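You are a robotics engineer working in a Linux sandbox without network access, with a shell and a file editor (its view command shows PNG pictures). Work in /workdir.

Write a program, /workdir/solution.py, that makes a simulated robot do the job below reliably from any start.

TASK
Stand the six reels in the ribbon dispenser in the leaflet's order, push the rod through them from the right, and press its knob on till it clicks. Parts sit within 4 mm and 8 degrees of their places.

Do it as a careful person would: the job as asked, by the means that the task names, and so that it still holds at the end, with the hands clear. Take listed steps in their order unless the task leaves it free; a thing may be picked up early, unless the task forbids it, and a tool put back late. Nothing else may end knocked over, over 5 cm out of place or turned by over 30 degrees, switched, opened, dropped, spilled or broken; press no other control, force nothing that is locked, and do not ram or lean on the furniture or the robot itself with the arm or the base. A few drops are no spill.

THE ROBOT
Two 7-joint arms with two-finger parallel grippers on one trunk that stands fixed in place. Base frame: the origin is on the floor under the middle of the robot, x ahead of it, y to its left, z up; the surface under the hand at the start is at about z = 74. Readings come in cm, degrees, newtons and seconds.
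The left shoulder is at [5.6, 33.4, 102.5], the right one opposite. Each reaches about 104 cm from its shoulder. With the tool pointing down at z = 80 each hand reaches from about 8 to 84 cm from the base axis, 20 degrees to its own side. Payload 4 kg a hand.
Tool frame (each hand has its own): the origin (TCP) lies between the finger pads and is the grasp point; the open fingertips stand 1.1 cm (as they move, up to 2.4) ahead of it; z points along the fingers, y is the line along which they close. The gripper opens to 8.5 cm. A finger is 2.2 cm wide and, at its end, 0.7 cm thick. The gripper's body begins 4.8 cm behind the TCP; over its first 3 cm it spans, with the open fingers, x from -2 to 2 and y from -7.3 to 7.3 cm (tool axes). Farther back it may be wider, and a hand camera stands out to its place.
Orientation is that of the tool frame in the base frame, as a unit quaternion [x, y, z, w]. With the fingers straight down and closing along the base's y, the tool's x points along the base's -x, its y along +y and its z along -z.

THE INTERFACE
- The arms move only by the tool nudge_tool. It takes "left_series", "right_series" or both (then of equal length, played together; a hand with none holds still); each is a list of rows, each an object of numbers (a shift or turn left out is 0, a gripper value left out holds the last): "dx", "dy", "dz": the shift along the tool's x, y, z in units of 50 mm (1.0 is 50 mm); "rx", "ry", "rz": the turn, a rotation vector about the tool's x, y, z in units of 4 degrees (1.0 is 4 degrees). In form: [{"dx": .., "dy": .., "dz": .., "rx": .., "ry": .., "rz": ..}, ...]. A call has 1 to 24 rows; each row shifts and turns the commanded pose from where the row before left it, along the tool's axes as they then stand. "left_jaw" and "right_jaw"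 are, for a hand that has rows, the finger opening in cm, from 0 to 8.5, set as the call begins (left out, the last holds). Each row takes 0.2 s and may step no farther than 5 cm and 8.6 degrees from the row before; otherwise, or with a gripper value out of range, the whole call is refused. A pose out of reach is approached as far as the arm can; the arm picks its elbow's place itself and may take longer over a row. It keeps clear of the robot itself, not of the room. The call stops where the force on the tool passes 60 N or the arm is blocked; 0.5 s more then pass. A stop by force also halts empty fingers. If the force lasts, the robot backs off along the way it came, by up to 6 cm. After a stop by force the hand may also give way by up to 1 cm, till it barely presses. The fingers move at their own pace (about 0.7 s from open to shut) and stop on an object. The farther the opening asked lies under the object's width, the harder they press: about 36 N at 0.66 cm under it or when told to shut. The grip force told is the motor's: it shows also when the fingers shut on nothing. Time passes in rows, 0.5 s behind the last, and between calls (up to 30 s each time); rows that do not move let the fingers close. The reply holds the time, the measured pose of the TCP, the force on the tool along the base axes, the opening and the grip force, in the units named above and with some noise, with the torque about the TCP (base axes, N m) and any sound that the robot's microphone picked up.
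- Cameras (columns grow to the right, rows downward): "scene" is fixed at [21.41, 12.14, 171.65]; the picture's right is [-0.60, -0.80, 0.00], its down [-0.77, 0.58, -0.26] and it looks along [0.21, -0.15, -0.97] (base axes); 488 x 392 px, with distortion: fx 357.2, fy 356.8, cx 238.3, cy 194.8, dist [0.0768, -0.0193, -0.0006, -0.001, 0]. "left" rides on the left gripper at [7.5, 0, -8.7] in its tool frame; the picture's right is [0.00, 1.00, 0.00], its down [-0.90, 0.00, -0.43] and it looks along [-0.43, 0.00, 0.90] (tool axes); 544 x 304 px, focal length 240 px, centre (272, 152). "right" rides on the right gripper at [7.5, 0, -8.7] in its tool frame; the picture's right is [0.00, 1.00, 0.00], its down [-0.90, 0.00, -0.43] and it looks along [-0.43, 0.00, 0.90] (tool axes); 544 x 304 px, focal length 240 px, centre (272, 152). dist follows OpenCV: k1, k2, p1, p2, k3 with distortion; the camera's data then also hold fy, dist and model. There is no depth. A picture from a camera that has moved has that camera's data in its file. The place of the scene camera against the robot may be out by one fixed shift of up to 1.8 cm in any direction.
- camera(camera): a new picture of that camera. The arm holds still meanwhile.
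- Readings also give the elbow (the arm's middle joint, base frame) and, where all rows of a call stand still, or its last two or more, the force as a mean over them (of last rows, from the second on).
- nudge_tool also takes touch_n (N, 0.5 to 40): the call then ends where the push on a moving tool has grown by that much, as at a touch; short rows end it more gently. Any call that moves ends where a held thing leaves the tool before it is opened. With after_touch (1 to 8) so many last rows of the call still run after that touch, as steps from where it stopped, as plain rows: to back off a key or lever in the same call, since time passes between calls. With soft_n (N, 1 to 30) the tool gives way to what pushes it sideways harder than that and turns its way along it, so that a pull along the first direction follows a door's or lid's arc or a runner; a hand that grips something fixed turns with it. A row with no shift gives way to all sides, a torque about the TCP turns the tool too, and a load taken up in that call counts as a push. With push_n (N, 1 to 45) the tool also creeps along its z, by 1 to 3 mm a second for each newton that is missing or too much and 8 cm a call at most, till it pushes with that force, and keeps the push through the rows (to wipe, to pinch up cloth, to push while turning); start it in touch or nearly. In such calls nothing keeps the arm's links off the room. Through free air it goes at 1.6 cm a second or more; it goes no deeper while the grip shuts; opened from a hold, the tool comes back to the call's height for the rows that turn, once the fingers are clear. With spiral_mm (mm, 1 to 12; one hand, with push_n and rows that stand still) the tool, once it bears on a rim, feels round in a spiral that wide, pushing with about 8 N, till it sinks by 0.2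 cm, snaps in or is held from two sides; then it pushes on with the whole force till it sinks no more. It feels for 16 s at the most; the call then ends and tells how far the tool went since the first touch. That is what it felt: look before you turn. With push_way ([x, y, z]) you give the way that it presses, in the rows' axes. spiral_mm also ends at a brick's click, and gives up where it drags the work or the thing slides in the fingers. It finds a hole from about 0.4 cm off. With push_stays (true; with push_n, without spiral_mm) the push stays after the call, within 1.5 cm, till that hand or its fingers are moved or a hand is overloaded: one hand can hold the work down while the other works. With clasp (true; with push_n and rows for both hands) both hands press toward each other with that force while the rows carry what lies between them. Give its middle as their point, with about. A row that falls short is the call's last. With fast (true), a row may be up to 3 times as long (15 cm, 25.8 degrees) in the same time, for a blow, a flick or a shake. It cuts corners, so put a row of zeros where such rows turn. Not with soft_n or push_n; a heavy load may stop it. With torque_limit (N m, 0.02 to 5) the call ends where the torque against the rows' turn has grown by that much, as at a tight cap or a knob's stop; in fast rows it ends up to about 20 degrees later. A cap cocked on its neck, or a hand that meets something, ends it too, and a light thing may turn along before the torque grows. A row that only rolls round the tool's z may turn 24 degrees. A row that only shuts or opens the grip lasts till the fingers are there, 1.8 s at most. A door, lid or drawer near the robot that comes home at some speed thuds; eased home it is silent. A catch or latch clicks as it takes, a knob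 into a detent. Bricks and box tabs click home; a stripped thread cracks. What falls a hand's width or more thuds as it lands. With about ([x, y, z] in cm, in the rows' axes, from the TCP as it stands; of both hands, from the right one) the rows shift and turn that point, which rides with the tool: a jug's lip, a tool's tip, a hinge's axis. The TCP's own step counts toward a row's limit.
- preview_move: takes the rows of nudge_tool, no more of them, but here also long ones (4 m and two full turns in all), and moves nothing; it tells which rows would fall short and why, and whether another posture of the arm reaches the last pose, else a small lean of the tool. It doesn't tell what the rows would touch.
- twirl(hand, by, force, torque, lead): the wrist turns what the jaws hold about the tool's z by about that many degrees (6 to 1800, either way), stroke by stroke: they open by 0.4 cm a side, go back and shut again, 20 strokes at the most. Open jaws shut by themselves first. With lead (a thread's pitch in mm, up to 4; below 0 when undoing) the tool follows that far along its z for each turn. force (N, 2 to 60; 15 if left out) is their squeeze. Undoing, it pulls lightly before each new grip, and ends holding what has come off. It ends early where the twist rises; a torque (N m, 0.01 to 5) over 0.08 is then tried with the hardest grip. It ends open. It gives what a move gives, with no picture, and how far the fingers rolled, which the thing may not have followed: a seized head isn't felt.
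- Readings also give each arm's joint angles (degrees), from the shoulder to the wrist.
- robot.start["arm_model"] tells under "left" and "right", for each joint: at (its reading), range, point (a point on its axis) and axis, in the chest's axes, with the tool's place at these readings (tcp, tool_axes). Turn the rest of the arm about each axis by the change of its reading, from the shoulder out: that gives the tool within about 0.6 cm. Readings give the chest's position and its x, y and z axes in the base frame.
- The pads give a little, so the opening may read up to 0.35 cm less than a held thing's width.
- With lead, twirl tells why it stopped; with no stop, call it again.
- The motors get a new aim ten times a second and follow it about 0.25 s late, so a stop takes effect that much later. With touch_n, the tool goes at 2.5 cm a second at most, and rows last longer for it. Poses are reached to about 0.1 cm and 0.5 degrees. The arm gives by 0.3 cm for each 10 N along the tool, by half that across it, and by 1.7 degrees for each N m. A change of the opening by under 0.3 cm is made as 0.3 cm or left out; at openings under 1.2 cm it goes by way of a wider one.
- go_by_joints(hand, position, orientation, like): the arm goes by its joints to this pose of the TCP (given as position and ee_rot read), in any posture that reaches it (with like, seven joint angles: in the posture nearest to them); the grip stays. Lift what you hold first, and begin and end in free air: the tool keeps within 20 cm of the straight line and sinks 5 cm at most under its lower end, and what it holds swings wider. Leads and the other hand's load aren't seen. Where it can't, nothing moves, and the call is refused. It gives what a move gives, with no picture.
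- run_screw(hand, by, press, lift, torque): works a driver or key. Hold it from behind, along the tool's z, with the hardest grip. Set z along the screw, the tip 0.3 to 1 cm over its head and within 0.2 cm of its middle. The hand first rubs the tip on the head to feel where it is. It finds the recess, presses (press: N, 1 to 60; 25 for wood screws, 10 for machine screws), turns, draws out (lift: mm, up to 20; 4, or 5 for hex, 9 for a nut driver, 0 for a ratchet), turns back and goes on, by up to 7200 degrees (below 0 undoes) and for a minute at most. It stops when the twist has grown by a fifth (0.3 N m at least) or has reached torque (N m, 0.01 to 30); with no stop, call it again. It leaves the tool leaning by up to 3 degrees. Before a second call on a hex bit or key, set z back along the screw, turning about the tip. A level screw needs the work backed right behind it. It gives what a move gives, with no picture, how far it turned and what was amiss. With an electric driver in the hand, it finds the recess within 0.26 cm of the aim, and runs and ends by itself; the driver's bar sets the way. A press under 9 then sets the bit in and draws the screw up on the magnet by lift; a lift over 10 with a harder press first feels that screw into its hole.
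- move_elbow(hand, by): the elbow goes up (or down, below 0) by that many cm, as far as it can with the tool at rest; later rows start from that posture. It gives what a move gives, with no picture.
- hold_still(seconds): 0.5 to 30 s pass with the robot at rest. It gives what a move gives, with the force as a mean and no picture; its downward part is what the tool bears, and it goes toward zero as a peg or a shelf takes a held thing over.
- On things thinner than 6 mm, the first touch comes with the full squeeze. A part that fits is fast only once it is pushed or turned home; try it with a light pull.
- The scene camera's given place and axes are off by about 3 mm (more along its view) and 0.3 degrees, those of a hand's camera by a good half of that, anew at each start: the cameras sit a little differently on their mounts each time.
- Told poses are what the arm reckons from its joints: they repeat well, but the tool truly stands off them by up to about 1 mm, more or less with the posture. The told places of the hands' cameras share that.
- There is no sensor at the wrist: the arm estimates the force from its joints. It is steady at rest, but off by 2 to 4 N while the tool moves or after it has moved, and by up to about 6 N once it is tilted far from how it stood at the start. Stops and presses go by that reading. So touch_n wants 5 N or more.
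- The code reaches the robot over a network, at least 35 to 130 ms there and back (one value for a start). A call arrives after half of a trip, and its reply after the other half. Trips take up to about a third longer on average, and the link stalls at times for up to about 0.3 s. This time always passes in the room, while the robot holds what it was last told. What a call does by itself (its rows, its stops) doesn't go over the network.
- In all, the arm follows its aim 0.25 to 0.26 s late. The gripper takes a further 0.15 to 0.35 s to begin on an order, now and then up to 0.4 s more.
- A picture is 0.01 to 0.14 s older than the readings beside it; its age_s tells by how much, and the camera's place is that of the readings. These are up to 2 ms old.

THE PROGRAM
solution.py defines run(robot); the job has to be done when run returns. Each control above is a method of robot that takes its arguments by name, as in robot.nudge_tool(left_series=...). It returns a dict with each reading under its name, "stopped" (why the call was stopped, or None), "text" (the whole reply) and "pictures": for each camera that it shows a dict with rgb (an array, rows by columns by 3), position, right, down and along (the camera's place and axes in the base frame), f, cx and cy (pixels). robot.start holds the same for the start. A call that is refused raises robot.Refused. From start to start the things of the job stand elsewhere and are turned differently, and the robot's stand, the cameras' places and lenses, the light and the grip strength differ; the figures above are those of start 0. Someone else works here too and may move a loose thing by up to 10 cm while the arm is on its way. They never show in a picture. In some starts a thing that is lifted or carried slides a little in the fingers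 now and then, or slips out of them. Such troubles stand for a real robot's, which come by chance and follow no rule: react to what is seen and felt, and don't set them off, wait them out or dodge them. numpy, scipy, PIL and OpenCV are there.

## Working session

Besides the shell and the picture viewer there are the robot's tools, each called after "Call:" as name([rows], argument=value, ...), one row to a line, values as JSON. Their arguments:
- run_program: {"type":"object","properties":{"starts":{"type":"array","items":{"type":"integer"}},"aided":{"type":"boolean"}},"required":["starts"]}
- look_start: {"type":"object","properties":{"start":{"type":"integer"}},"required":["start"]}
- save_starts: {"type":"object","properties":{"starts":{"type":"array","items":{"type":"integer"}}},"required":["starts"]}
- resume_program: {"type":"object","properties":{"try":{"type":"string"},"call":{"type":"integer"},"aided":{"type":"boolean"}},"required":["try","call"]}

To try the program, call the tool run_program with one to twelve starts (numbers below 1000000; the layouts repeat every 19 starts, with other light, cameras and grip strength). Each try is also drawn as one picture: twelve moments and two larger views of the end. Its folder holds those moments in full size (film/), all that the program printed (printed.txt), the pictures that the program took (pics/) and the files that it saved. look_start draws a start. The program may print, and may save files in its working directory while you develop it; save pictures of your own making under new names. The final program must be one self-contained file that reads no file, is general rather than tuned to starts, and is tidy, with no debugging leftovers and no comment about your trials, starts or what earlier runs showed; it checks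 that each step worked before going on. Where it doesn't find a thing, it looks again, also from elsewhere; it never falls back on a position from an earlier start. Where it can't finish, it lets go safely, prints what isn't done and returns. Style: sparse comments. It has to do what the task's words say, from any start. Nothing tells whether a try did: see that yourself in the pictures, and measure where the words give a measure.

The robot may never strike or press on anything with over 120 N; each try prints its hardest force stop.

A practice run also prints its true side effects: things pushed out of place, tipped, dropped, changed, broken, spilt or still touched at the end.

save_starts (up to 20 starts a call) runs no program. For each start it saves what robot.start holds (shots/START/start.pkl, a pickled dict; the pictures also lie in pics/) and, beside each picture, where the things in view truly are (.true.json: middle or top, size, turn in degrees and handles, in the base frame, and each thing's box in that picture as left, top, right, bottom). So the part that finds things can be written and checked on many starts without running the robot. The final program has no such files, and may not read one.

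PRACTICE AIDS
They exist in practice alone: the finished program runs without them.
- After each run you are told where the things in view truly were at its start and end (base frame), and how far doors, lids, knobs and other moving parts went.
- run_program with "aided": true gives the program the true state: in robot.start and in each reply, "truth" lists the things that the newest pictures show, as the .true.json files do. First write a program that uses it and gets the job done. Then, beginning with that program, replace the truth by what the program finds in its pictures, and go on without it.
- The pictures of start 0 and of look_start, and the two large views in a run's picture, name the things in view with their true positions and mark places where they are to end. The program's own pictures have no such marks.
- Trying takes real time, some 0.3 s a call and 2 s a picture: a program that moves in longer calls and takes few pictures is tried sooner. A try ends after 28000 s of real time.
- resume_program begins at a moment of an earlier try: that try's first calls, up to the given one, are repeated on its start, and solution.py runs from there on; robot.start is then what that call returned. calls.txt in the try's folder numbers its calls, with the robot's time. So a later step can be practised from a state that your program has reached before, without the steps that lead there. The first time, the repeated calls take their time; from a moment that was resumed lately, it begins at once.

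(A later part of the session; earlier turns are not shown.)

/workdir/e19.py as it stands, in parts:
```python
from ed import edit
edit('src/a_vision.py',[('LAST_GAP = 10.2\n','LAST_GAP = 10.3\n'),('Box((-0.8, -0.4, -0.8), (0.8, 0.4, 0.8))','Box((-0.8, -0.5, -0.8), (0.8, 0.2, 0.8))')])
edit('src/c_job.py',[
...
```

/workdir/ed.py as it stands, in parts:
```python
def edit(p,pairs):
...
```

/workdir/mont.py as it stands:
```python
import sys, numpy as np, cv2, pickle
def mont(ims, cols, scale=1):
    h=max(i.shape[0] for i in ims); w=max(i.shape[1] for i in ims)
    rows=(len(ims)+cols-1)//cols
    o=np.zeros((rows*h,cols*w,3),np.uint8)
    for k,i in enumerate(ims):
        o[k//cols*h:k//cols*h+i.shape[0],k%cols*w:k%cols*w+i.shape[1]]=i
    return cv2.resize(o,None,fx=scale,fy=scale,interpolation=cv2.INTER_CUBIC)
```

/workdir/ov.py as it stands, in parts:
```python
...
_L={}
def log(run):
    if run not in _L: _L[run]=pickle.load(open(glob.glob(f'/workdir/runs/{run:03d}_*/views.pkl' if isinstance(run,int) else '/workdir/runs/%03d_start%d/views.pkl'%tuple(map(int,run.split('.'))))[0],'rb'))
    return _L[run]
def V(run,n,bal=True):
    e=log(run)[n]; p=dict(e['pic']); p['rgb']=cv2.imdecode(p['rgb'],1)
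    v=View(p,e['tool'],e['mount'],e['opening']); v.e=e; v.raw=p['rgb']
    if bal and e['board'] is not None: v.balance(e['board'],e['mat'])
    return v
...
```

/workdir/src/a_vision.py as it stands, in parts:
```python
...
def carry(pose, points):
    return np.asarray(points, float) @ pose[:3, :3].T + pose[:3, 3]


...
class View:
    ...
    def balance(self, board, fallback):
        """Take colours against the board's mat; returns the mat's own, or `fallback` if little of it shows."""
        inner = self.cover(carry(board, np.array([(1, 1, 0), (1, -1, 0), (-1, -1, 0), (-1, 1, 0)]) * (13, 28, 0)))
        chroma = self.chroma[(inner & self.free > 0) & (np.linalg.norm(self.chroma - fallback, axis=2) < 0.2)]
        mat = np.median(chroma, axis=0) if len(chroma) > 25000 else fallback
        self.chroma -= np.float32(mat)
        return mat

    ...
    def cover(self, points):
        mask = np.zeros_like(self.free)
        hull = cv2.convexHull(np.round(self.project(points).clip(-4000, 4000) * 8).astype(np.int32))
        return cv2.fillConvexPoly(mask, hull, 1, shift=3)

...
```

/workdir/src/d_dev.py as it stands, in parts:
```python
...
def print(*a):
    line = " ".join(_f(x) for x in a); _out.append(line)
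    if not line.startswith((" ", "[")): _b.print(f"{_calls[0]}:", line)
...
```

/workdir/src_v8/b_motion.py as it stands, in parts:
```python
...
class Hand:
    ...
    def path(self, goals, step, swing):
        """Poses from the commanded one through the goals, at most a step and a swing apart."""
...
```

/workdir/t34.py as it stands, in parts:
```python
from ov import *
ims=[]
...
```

View /workdir/pics/m1.png

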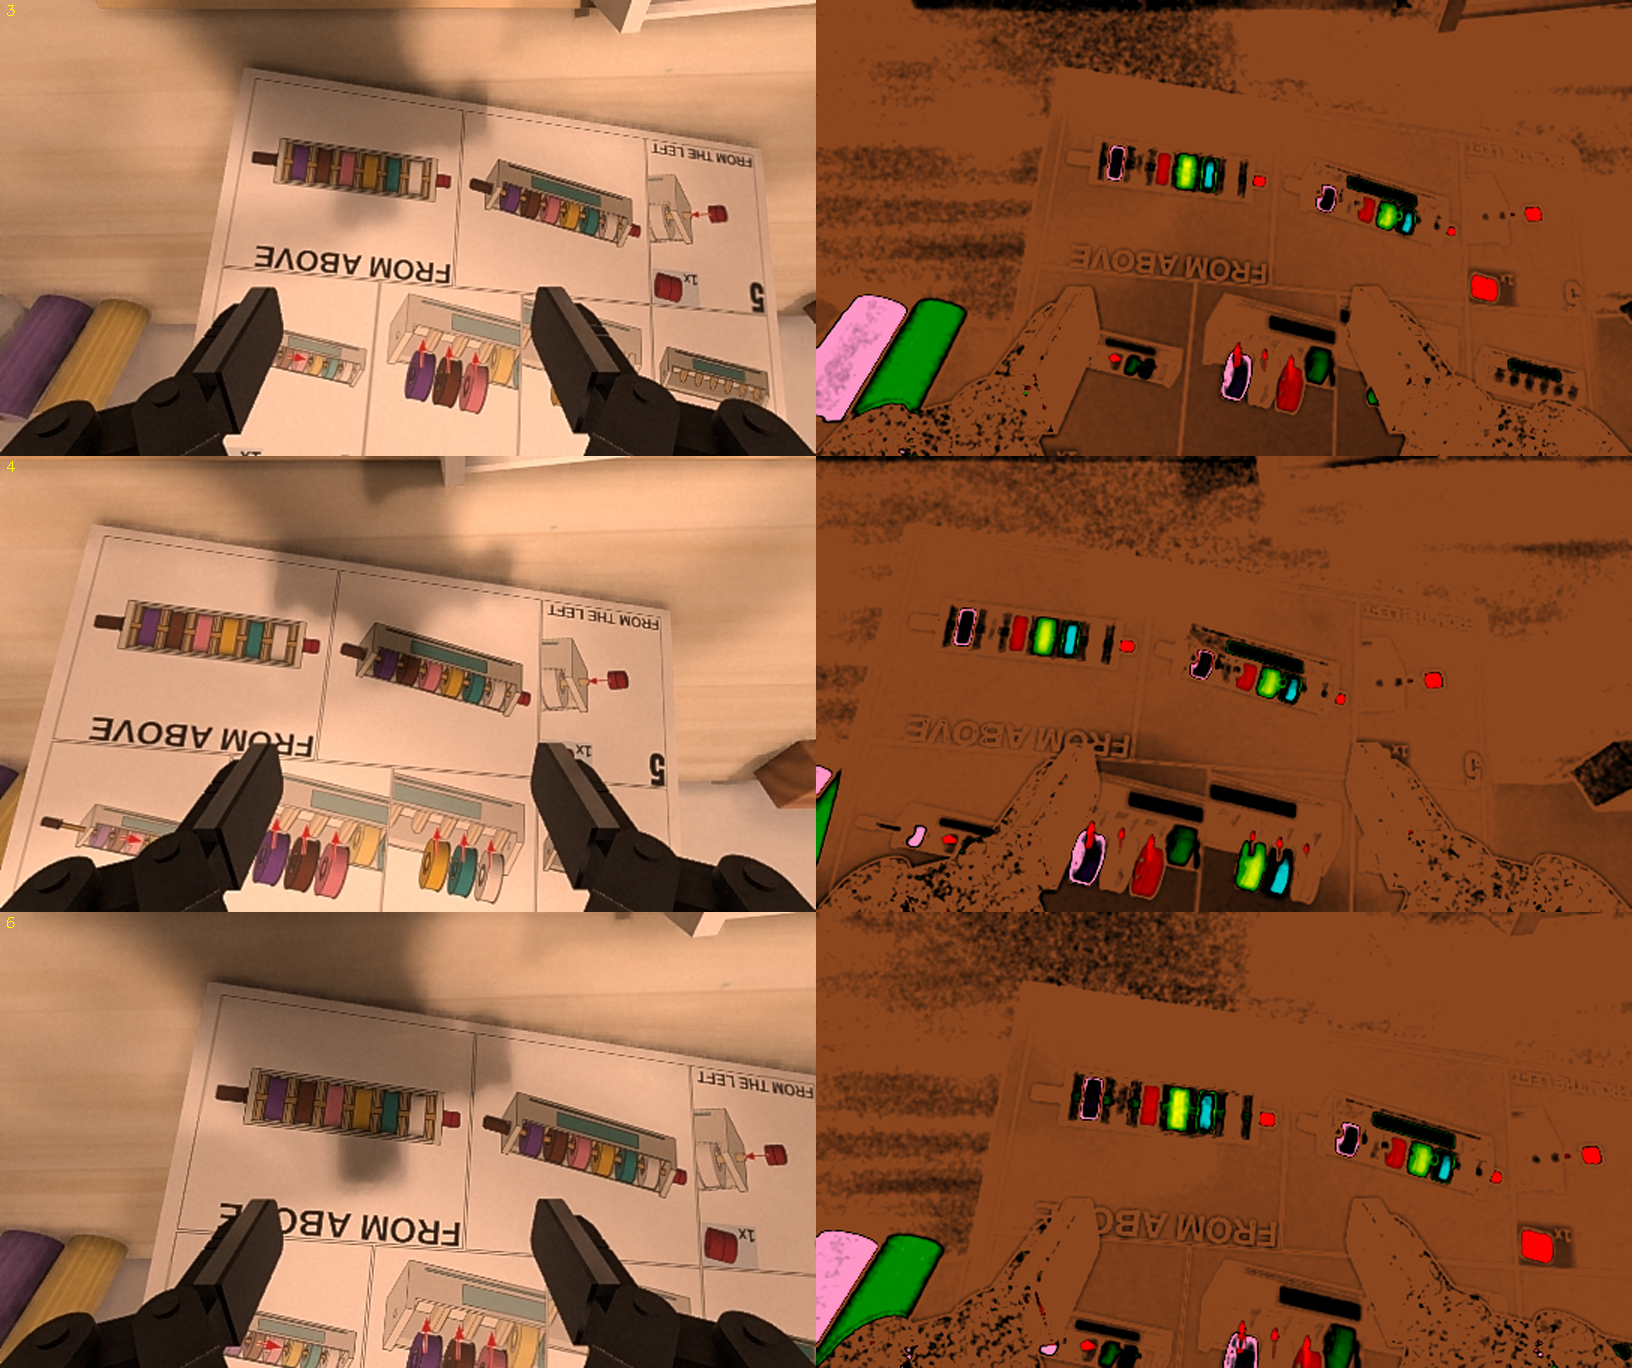

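```bash
cd /workdir && cat > t35.py <<'E'
from ov import *
import os
rows=[]
for d in sorted(glob.glob('runs/0[1-4]*')):
    if not os.path.exists(d+'/views.pkl'): continue
    run='%d.%s'%(int(d[5:8]),d.split('start')[1])
    L=log(run)
    if len(L)<4 or 'side' not in L[0]: continue
    k=next((i for i,e in enumerate(L) if e['board'] is not None and i>2),None)
    if k is None: continue
    board=L[k]['board']; out=[]
    for n in (0,1,2):
        v=V(run,n,False)
        inner = v.cover(carry(board, np.array([(1, 1, 0), (1, -1, 0), (-1, -1, 0), (-1, 1, 0)]) * (13, 28, 0)))
        c=v.chroma[inner&v.free>0]; out.append((L[n]['side'][0],len(c),np.median(c,0) if len(c) else np.zeros(2)))
    rows.append((run,out,[e['mat'] for e in L if e['side']=='left'][-1],[e['mat'] for e in L if e['side']=='right'][-1]))
    _L.clear()
seen=set()
for run,out,l,r in sorted(rows,key=lambda x:-max(np.linalg.norm(o[2]-[0,-.06]) for o in x[1])):
    if run.split('.')[1] in seen: continue
    seen.add(run.split('.')[1])
    if len(seen)<=12: print(run,*[f'{s}{n} {c}' for s,n,c in out],'used',l,r)
print(len(seen))
E
sed -i 's/^from ov import \*/from ov import *\nfrom ov import _L/' t35.py; python3 t35.py; python3 ov.py 48.81 0 1 2
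```

```text
48.81 l4368 [-0.03 -0.05] r46093 [ 0.2 -0.2] r53467 [ 0.21 -0.21] used [ 0.   -0.06] [ 0.   -0.06]
48.85 l29263 [-0.08  0.07] r70036 [-0.11  0.02] r54498 [-0.1   0.01] used [-0.09  0.07] [-0.11  0.01]
40.65 l35247 [-0.11  0.03] r50984 [-0.07 -0.  ] r54042 [-0.07 -0.01] used [-0.13  0.04] [-0.07 -0.01]
31.56 l35137 [-0.09  0.04] r70739 [-0.06  0.04] r52355 [-0.06  0.03] used [-0.1   0.05] [-0.06  0.04]
30.43 l4752 [-0.11  0.02] r43821 [-0.03 -0.04] r54650 [-0.03 -0.05] used [-0.14  0.04] [-0.03 -0.04]
30.42 l33884 [-0.05 -0.01] r36857 [-0.07  0.03] r53156 [-0.07  0.03] used [-0.06  0.  ] [-0.07  0.03]
47.1014 l23531 [-0.01 -0.03] r31206 [-0.08  0.  ] r54173 [-0.09  0.01] used [-0.04 -0.01] [-0.09  0.01]
37.7 l27174 [-0.07  0.02] r32232 [-0.06  0.02] r55439 [-0.07  0.01] used [-0.08  0.02] [-0.07  0.01]
40.72 l21107 [ 0.05 -0.12] r44647 [ 0.07 -0.13] r52813 [ 0.07 -0.13] used [ 0.02 -0.08] [ 0.07 -0.13]
40.69 l32231 [-0.05 -0.02] r47957 [-0.07  0.01] r53806 [-0.07  0.01] used [-0.05 -0.01] [-0.07  0.01]
40.70 l25228 [ 0.07 -0.13] r40424 [ 0.02 -0.11] r54062 [ 0.02 -0.12] used [ 0.04 -0.09] [ 0.02 -0.11]
48.80 l23336 [-0.08 -0.01] r44731 [-0.07 -0.01] r54306 [-0.07 -0.01] used [-0.09  0.01] [-0.08 -0.01]
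78
```

View /workdir/pics/m1.png

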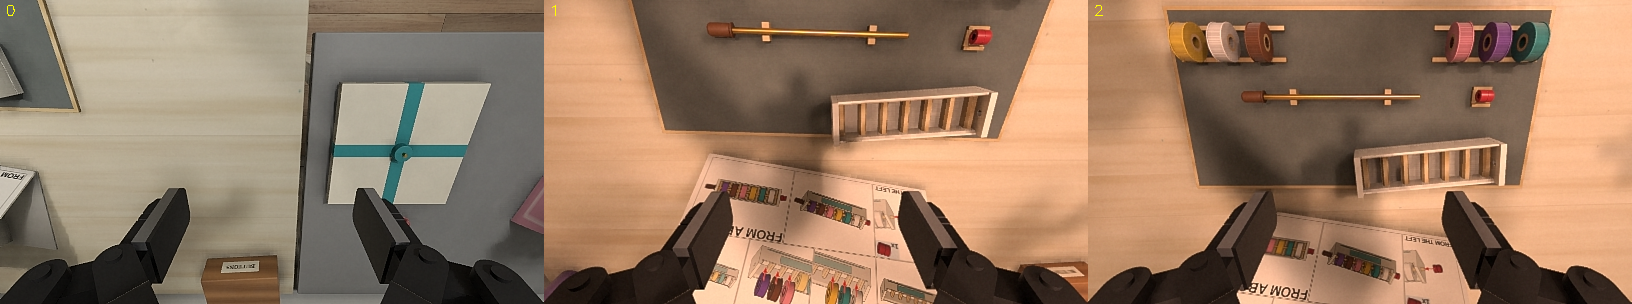

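```bash
cd /workdir && cat > t36.py <<'E'
from ov import *
from ov import _L
import os
for d in sorted(glob.glob('runs/04[078]*')+glob.glob('runs/03[456]*')):
    run='%d.%s'%(int(d[5:8]),d.split('start')[1]); L=log(run); worst=(0,)
    for n,e in enumerate(L):
        if e['board'] is None: continue
        v=V(run,n,False)
        inner = v.cover(carry(e['board'], np.array([(1, 1, 0), (1, -1, 0), (-1, -1, 0), (-1, 1, 0)]) * (13, 28, 0)))
        c=v.chroma[inner&v.free>0]
        a=c[np.linalg.norm(c-e['mat'],axis=1)<0.2]; a=np.median(a,0) if len(a)>25000 else e['mat']
        b=c[np.linalg.norm(c-np.median(c,0),axis=1)<0.2] if len(c) else c; b=np.median(b,0) if len(b)>25000 else e['mat']
        worst=max(worst,(np.linalg.norm(a-b),n))
    print(run,np.round(worst,3),end='; '); _L.clear()
E
python3 t36.py; ls shots | wc -l; ls shots/0 shots/0/pics
```

```text
34.11 [ 0. 44.]; 34.14 [0. 2.]; 34.16 [0. 9.]; 34.3 [ 0. 44.]; 34.7 [ 0. 13.]; 34.9 [ 0. 12.]; 35.11 [ 0. 43.]; 35.14 [0. 2.]; 35.16 [0. 9.]; 35.2 [0. 6.]; 35.3 [ 0. 30.]; 35.4 [ 0. 27.]; 35.7 [ 0. 13.]; 35.9 [ 0. 12.]; 36.11 [ 0. 39.]; 36.14 [0. 2.]; 36.2 [ 0. 44.]; 36.3 [ 0. 36.]; 36.7 [0. 2.]; 36.9 [ 0. 12.]; 40.62 [ 0. 42.]; 40.63 [ 0. 11.]; 40.64 [ 0. 38.]; 40.65 [ 0. 11.]; 40.66 [0. 2.]; 40.67 [ 0. 11.]; 40.68 [0. 2.]; 40.69 [0. 2.]; 40.70 [ 0. 30.]; 40.71 [ 0. 37.]; 40.72 [0. 2.]; 40.73 [ 0. 10.]; 47.1014 [0. 2.]; 47.77 [ 0. 59.]; 47.78 [ 0. 52.]; 47.79 [ 0. 54.]; 48.80 [0. 2.]; 48.81 [0.25 2.  ]; 48.82 [0. 2.]; 48.83 [0. 2.]; 48.84 [ 0. 11.]; 48.85 [0. 2.]; 48.86 [ 0. 13.]; 48.87 [0. 2.]; 48.88 [ 0. 44.]; 48.89 [0.01 2.  ]; 48.90 [0. 2.]; 48.91 [0. 2.]; 39
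shots/0:
pics
start.pkl

shots/0/pics:
000_left.json
000_left.png
000_left.true.json
000_right.json
000_right.png
000_right.true.json
000_scene.json
000_scene.png
000_scene.true.json
```

Call:
save_starts(starts=[100,101,102,103,104,105,106,107,108,109,110,111,112,113,114,115,116,117,118,119])

```text
shots/100: start.pkl, pics/000_scene.true.json, pics/000_right.true.json, pics/000_left.true.json
shots/101: start.pkl, pics/000_scene.true.json, pics/000_right.true.json, pics/000_left.true.json
shots/102: start.pkl, pics/000_scene.true.json, pics/000_right.true.json, pics/000_left.true.json
shots/103: start.pkl, pics/000_scene.true.json, pics/000_right.true.json, pics/000_left.true.json
shots/104: start.pkl, pics/000_scene.true.json, pics/000_right.true.json, pics/000_left.true.json
shots/105: start.pkl, pics/000_scene.true.json, pics/000_right.true.json, pics/000_left.true.json
shots/106: start.pkl, pics/000_scene.true.json, pics/000_right.true.json, pics/000_left.true.json
shots/107: start.pkl, pics/000_scene.true.json, pics/000_right.true.json, pics/000_left.true.json
shots/108: start.pkl, pics/000_scene.true.json, pics/000_right.true.json, pics/000_left.true.json
shots/109: start.pkl, pics/000_scene.true.json, pics/000_right.true.json, pics/000_left.true.json
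shots/110: start.pkl, pics/000_scene.true.json, pics/000_right.true.json, pics/000_left.true.json
shots/111: start.pkl, pics/000_scene.true.json, pics/000_right.true.json, pics/000_left.true.json
shots/112: start.pkl, pics/000_scene.true.json, pics/000_right.true.json, pics/000_left.true.json
shots/113: start.pkl, pics/000_scene.true.json, pics/000_right.true.json, pics/000_left.true.json
shots/114: start.pkl, pics/000_scene.true.json, pics/000_right.true.json, pics/000_left.true.json
shots/115: start.pkl, pics/000_scene.true.json, pics/000_right.true.json, pics/000_left.true.json
shots/116: start.pkl, pics/000_scene.true.json, pics/000_right.true.json, pics/000_left.true.json
shots/117: start.pkl, pics/000_scene.true.json, pics/000_right.true.json, pics/000_left.true.json
shots/118: start.pkl, pics/000_scene.true.json, pics/000_right.true.json, pics/000_left.true.json
shots/119: start.pkl, pics/000_scene.true.json, pics/000_right.true.json, pics/000_left.true.json
```

```bash
cd /workdir && cat > e20.py <<'E'
from ed import edit
edit('src/a_vision.py',[
('''        chroma = self.chroma[(inner & self.free > 0) & (np.linalg.norm(self.chroma - fallback, axis=2) < 0.2)]
''','''        chroma = self.chroma[inner & self.free > 0]
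        if len(chroma):
            chroma = chroma[np.linalg.norm(chroma - np.median(chroma, axis=0), axis=1) < 0.2]
''')])
E
python3 e20.py
```

```text
(no output)
```

Call:
save_starts(starts=[120,121,122,123,124,125,126,127,128,129,130,131,132,133,134,135,136,137,138,139])

```text
shots/120: start.pkl, pics/000_scene.true.json, pics/000_right.true.json, pics/000_left.true.json
shots/121: start.pkl, pics/000_scene.true.json, pics/000_right.true.json, pics/000_left.true.json
shots/122: start.pkl, pics/000_scene.true.json, pics/000_right.true.json, pics/000_left.true.json
shots/123: start.pkl, pics/000_scene.true.json, pics/000_right.true.json, pics/000_left.true.json
shots/124: start.pkl, pics/000_scene.true.json, pics/000_right.true.json, pics/000_left.true.json
shots/125: start.pkl, pics/000_scene.true.json, pics/000_right.true.json, pics/000_left.true.json
shots/126: start.pkl, pics/000_scene.true.json, pics/000_right.true.json, pics/000_left.true.json
shots/127: start.pkl, pics/000_scene.true.json, pics/000_right.true.json, pics/000_left.true.json
shots/128: start.pkl, pics/000_scene.true.json, pics/000_right.true.json, pics/000_left.true.json
shots/129: start.pkl, pics/000_scene.true.json, pics/000_right.true.json, pics/000_left.true.json
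shots/130: start.pkl, pics/000_scene.true.json, pics/000_right.true.json, pics/000_left.true.json
shots/131: start.pkl, pics/000_scene.true.json, pics/000_right.true.json, pics/000_left.true.json
shots/132: start.pkl, pics/000_scene.true.json, pics/000_right.true.json, pics/000_left.true.json
shots/133: start.pkl, pics/000_scene.true.json, pics/000_right.true.json, pics/000_left.true.json
shots/134: start.pkl, pics/000_scene.true.json, pics/000_right.true.json, pics/000_left.true.json
shots/135: start.pkl, pics/000_scene.true.json, pics/000_right.true.json, pics/000_left.true.json
shots/136: start.pkl, pics/000_scene.true.json, pics/000_right.true.json, pics/000_left.true.json
shots/137: start.pkl, pics/000_scene.true.json, pics/000_right.true.json, pics/000_left.true.json
shots/138: start.pkl, pics/000_scene.true.json, pics/000_right.true.json, pics/000_left.true.json
shots/139: start.pkl, pics/000_scene.true.json, pics/000_right.true.json, pics/000_left.true.json
```

Call:
save_starts(starts=[140,141,142,143,144,145,146,147,148,149,150,151,152,153,154,155,156,157,158,159])

```text
shots/140: start.pkl, pics/000_scene.true.json, pics/000_right.true.json, pics/000_left.true.json
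shots/141: start.pkl, pics/000_scene.true.json, pics/000_right.true.json, pics/000_left.true.json
shots/142: start.pkl, pics/000_scene.true.json, pics/000_right.true.json, pics/000_left.true.json
shots/143: start.pkl, pics/000_scene.true.json, pics/000_right.true.json, pics/000_left.true.json
shots/144: start.pkl, pics/000_scene.true.json, pics/000_right.true.json, pics/000_left.true.json
shots/145: start.pkl, pics/000_scene.true.json, pics/000_right.true.json, pics/000_left.true.json
shots/146: start.pkl, pics/000_scene.true.json, pics/000_right.true.json, pics/000_left.true.json
shots/147: start.pkl, pics/000_scene.true.json, pics/000_right.true.json, pics/000_left.true.json
shots/148: start.pkl, pics/000_scene.true.json, pics/000_right.true.json, pics/000_left.true.json
shots/149: start.pkl, pics/000_scene.true.json, pics/000_right.true.json, pics/000_left.true.json
shots/150: start.pkl, pics/000_scene.true.json, pics/000_right.true.json, pics/000_left.true.json
shots/151: start.pkl, pics/000_scene.true.json, pics/000_right.true.json, pics/000_left.true.json
shots/152: start.pkl, pics/000_scene.true.json, pics/000_right.true.json, pics/000_left.true.json
shots/153: start.pkl, pics/000_scene.true.json, pics/000_right.true.json, pics/000_left.true.json
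shots/154: start.pkl, pics/000_scene.true.json, pics/000_right.true.json, pics/000_left.true.json
shots/155: start.pkl, pics/000_scene.true.json, pics/000_right.true.json, pics/000_left.true.json
shots/156: start.pkl, pics/000_scene.true.json, pics/000_right.true.json, pics/000_left.true.json
shots/157: start.pkl, pics/000_scene.true.json, pics/000_right.true.json, pics/000_left.true.json
shots/158: start.pkl, pics/000_scene.true.json, pics/000_right.true.json, pics/000_left.true.json
shots/159: start.pkl, pics/000_scene.true.json, pics/000_right.true.json, pics/000_left.true.json
```

Call:
save_starts(starts=[160,161,162,163,164,165,166,167,168,169,170,171,172,173,174,175,176,177,178,179])

```text
shots/160: start.pkl, pics/000_scene.true.json, pics/000_right.true.json, pics/000_left.true.json
shots/161: start.pkl, pics/000_scene.true.json, pics/000_right.true.json, pics/000_left.true.json
shots/162: start.pkl, pics/000_scene.true.json, pics/000_right.true.json, pics/000_left.true.json
shots/163: start.pkl, pics/000_scene.true.json, pics/000_right.true.json, pics/000_left.true.json
shots/164: start.pkl, pics/000_scene.true.json, pics/000_right.true.json, pics/000_left.true.json
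shots/165: start.pkl, pics/000_scene.true.json, pics/000_right.true.json, pics/000_left.true.json
shots/166: start.pkl, pics/000_scene.true.json, pics/000_right.true.json, pics/000_left.true.json
shots/167: start.pkl, pics/000_scene.true.json, pics/000_right.true.json, pics/000_left.true.json
shots/168: start.pkl, pics/000_scene.true.json, pics/000_right.true.json, pics/000_left.true.json
shots/169: start.pkl, pics/000_scene.true.json, pics/000_right.true.json, pics/000_left.true.json
shots/170: start.pkl, pics/000_scene.true.json, pics/000_right.true.json, pics/000_left.true.json
shots/171: start.pkl, pics/000_scene.true.json, pics/000_right.true.json, pics/000_left.true.json
shots/172: start.pkl, pics/000_scene.true.json, pics/000_right.true.json, pics/000_left.true.json
shots/173: start.pkl, pics/000_scene.true.json, pics/000_right.true.json, pics/000_left.true.json
shots/174: start.pkl, pics/000_scene.true.json, pics/000_right.true.json, pics/000_left.true.json
shots/175: start.pkl, pics/000_scene.true.json, pics/000_right.true.json, pics/000_left.true.json
shots/176: start.pkl, pics/000_scene.true.json, pics/000_right.true.json, pics/000_left.true.json
shots/177: start.pkl, pics/000_scene.true.json, pics/000_right.true.json, pics/000_left.true.json
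shots/178: start.pkl, pics/000_scene.true.json, pics/000_right.true.json, pics/000_left.true.json
shots/179: start.pkl, pics/000_scene.true.json, pics/000_right.true.json, pics/000_left.true.json
```

Call:
save_starts(starts=[180,181,182,183,184,185,186,187,188,189,190,191,192,193,194,195,196,197,198,199])

```text
shots/180: start.pkl, pics/000_scene.true.json, pics/000_right.true.json, pics/000_left.true.json
shots/181: start.pkl, pics/000_scene.true.json, pics/000_right.true.json, pics/000_left.true.json
shots/182: start.pkl, pics/000_scene.true.json, pics/000_right.true.json, pics/000_left.true.json
shots/183: start.pkl, pics/000_scene.true.json, pics/000_right.true.json, pics/000_left.true.json
shots/184: start.pkl, pics/000_scene.true.json, pics/000_right.true.json, pics/000_left.true.json
shots/185: start.pkl, pics/000_scene.true.json, pics/000_right.true.json, pics/000_left.true.json
shots/186: start.pkl, pics/000_scene.true.json, pics/000_right.true.json, pics/000_left.true.json
shots/187: start.pkl, pics/000_scene.true.json, pics/000_right.true.json, pics/000_left.true.json
shots/188: start.pkl, pics/000_scene.true.json, pics/000_right.true.json, pics/000_left.true.json
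shots/189: start.pkl, pics/000_scene.true.json, pics/000_right.true.json, pics/000_left.true.json
shots/190: start.pkl, pics/000_scene.true.json, pics/000_right.true.json, pics/000_left.true.json
shots/191: start.pkl, pics/000_scene.true.json, pics/000_right.true.json, pics/000_left.true.json
shots/192: start.pkl, pics/000_scene.true.json, pics/000_right.true.json, pics/000_left.true.json
shots/193: start.pkl, pics/000_scene.true.json, pics/000_right.true.json, pics/000_left.true.json
shots/194: start.pkl, pics/000_scene.true.json, pics/000_right.true.json, pics/000_left.true.json
shots/195: start.pkl, pics/000_scene.true.json, pics/000_right.true.json, pics/000_left.true.json
shots/196: start.pkl, pics/000_scene.true.json, pics/000_right.true.json, pics/000_left.true.json
shots/197: start.pkl, pics/000_scene.true.json, pics/000_right.true.json, pics/000_left.true.json
shots/198: start.pkl, pics/000_scene.true.json, pics/000_right.true.json, pics/000_left.true.json
shots/199: start.pkl, pics/000_scene.true.json, pics/000_right.true.json, pics/000_left.true.json
```

Call:
save_starts(starts=[200,201,202,203,204,205,206,207,208,209,210,211,212,213,214,215,216,217,218,219])

```text
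shots/200: start.pkl, pics/000_scene.true.json, pics/000_right.true.json, pics/000_left.true.json
shots/201: start.pkl, pics/000_scene.true.json, pics/000_right.true.json, pics/000_left.true.json
shots/202: start.pkl, pics/000_scene.true.json, pics/000_right.true.json, pics/000_left.true.json
shots/203: start.pkl, pics/000_scene.true.json, pics/000_right.true.json, pics/000_left.true.json
shots/204: start.pkl, pics/000_scene.true.json, pics/000_right.true.json, pics/000_left.true.json
shots/205: start.pkl, pics/000_scene.true.json, pics/000_right.true.json, pics/000_left.true.json
shots/206: start.pkl, pics/000_scene.true.json, pics/000_right.true.json, pics/000_left.true.json
shots/207: start.pkl, pics/000_scene.true.json, pics/000_right.true.json, pics/000_left.true.json
shots/208: start.pkl, pics/000_scene.true.json, pics/000_right.true.json, pics/000_left.true.json
shots/209: start.pkl, pics/000_scene.true.json, pics/000_right.true.json, pics/000_left.true.json
shots/210: start.pkl, pics/000_scene.true.json, pics/000_right.true.json, pics/000_left.true.json
shots/211: start.pkl, pics/000_scene.true.json, pics/000_right.true.json, pics/000_left.true.json
shots/212: start.pkl, pics/000_scene.true.json, pics/000_right.true.json, pics/000_left.true.json
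shots/213: start.pkl, pics/000_scene.true.json, pics/000_right.true.json, pics/000_left.true.json
shots/214: start.pkl, pics/000_scene.true.json, pics/000_right.true.json, pics/000_left.true.json
shots/215: start.pkl, pics/000_scene.true.json, pics/000_right.true.json, pics/000_left.true.json
shots/216: start.pkl, pics/000_scene.true.json, pics/000_right.true.json, pics/000_left.true.json
shots/217: start.pkl, pics/000_scene.true.json, pics/000_right.true.json, pics/000_left.true.json
shots/218: start.pkl, pics/000_scene.true.json, pics/000_right.true.json, pics/000_left.true.json
shots/219: start.pkl, pics/000_scene.true.json, pics/000_right.true.json, pics/000_left.true.json
```

Call:
save_starts(starts=[220,221,222,223,224,225,226,227,228,229,230,231,232,233,234,235,236,237,238,239])

```text
shots/220: start.pkl, pics/000_scene.true.json, pics/000_right.true.json, pics/000_left.true.json
shots/221: start.pkl, pics/000_scene.true.json, pics/000_right.true.json, pics/000_left.true.json
shots/222: start.pkl, pics/000_scene.true.json, pics/000_right.true.json, pics/000_left.true.json
shots/223: start.pkl, pics/000_scene.true.json, pics/000_right.true.json, pics/000_left.true.json
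shots/224: start.pkl, pics/000_scene.true.json, pics/000_right.true.json, pics/000_left.true.json
shots/225: start.pkl, pics/000_scene.true.json, pics/000_right.true.json, pics/000_left.true.json
shots/226: start.pkl, pics/000_scene.true.json, pics/000_right.true.json, pics/000_left.true.json
shots/227: start.pkl, pics/000_scene.true.json, pics/000_right.true.json, pics/000_left.true.json
shots/228: start.pkl, pics/000_scene.true.json, pics/000_right.true.json, pics/000_left.true.json
shots/229: start.pkl, pics/000_scene.true.json, pics/000_right.true.json, pics/000_left.true.json
shots/230: start.pkl, pics/000_scene.true.json, pics/000_right.true.json, pics/000_left.true.json
shots/231: start.pkl, pics/000_scene.true.json, pics/000_right.true.json, pics/000_left.true.json
shots/232: start.pkl, pics/000_scene.true.json, pics/000_right.true.json, pics/000_left.true.json
shots/233: start.pkl, pics/000_scene.true.json, pics/000_right.true.json, pics/000_left.true.json
shots/234: start.pkl, pics/000_scene.true.json, pics/000_right.true.json, pics/000_left.true.json
shots/235: start.pkl, pics/000_scene.true.json, pics/000_right.true.json, pics/000_left.true.json
shots/236: start.pkl, pics/000_scene.true.json, pics/000_right.true.json, pics/000_left.true.json
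shots/237: start.pkl, pics/000_scene.true.json, pics/000_right.true.json, pics/000_left.true.json
shots/238: start.pkl, pics/000_scene.true.json, pics/000_right.true.json, pics/000_left.true.json
shots/239: start.pkl, pics/000_scene.true.json, pics/000_right.true.json, pics/000_left.true.json
```

Call:
save_starts(starts=[240,241,242,243,244,245,246,247,248,249,250,251,252,253,254,255,256,257,258,259])

```text
shots/240: start.pkl, pics/000_scene.true.json, pics/000_right.true.json, pics/000_left.true.json
shots/241: start.pkl, pics/000_scene.true.json, pics/000_right.true.json, pics/000_left.true.json
shots/242: start.pkl, pics/000_scene.true.json, pics/000_right.true.json, pics/000_left.true.json
shots/243: start.pkl, pics/000_scene.true.json, pics/000_right.true.json, pics/000_left.true.json
shots/244: start.pkl, pics/000_scene.true.json, pics/000_right.true.json, pics/000_left.true.json
shots/245: start.pkl, pics/000_scene.true.json, pics/000_right.true.json, pics/000_left.true.json
shots/246: start.pkl, pics/000_scene.true.json, pics/000_right.true.json, pics/000_left.true.json
shots/247: start.pkl, pics/000_scene.true.json, pics/000_right.true.json, pics/000_left.true.json
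shots/248: start.pkl, pics/000_scene.true.json, pics/000_right.true.json, pics/000_left.true.json
shots/249: start.pkl, pics/000_scene.true.json, pics/000_right.true.json, pics/000_left.true.json
shots/250: start.pkl, pics/000_scene.true.json, pics/000_right.true.json, pics/000_left.true.json
shots/251: start.pkl, pics/000_scene.true.json, pics/000_right.true.json, pics/000_left.true.json
shots/252: start.pkl, pics/000_scene.true.json, pics/000_right.true.json, pics/000_left.true.json
shots/253: start.pkl, pics/000_scene.true.json, pics/000_right.true.json, pics/000_left.true.json
shots/254: start.pkl, pics/000_scene.true.json, pics/000_right.true.json, pics/000_left.true.json
shots/255: start.pkl, pics/000_scene.true.json, pics/000_right.true.json, pics/000_left.true.json
shots/256: start.pkl, pics/000_scene.true.json, pics/000_right.true.json, pics/000_left.true.json
shots/257: start.pkl, pics/000_scene.true.json, pics/000_right.true.json, pics/000_left.true.json
shots/258: start.pkl, pics/000_scene.true.json, pics/000_right.true.json, pics/000_left.true.json
shots/259: start.pkl, pics/000_scene.true.json, pics/000_right.true.json, pics/000_left.true.json
```

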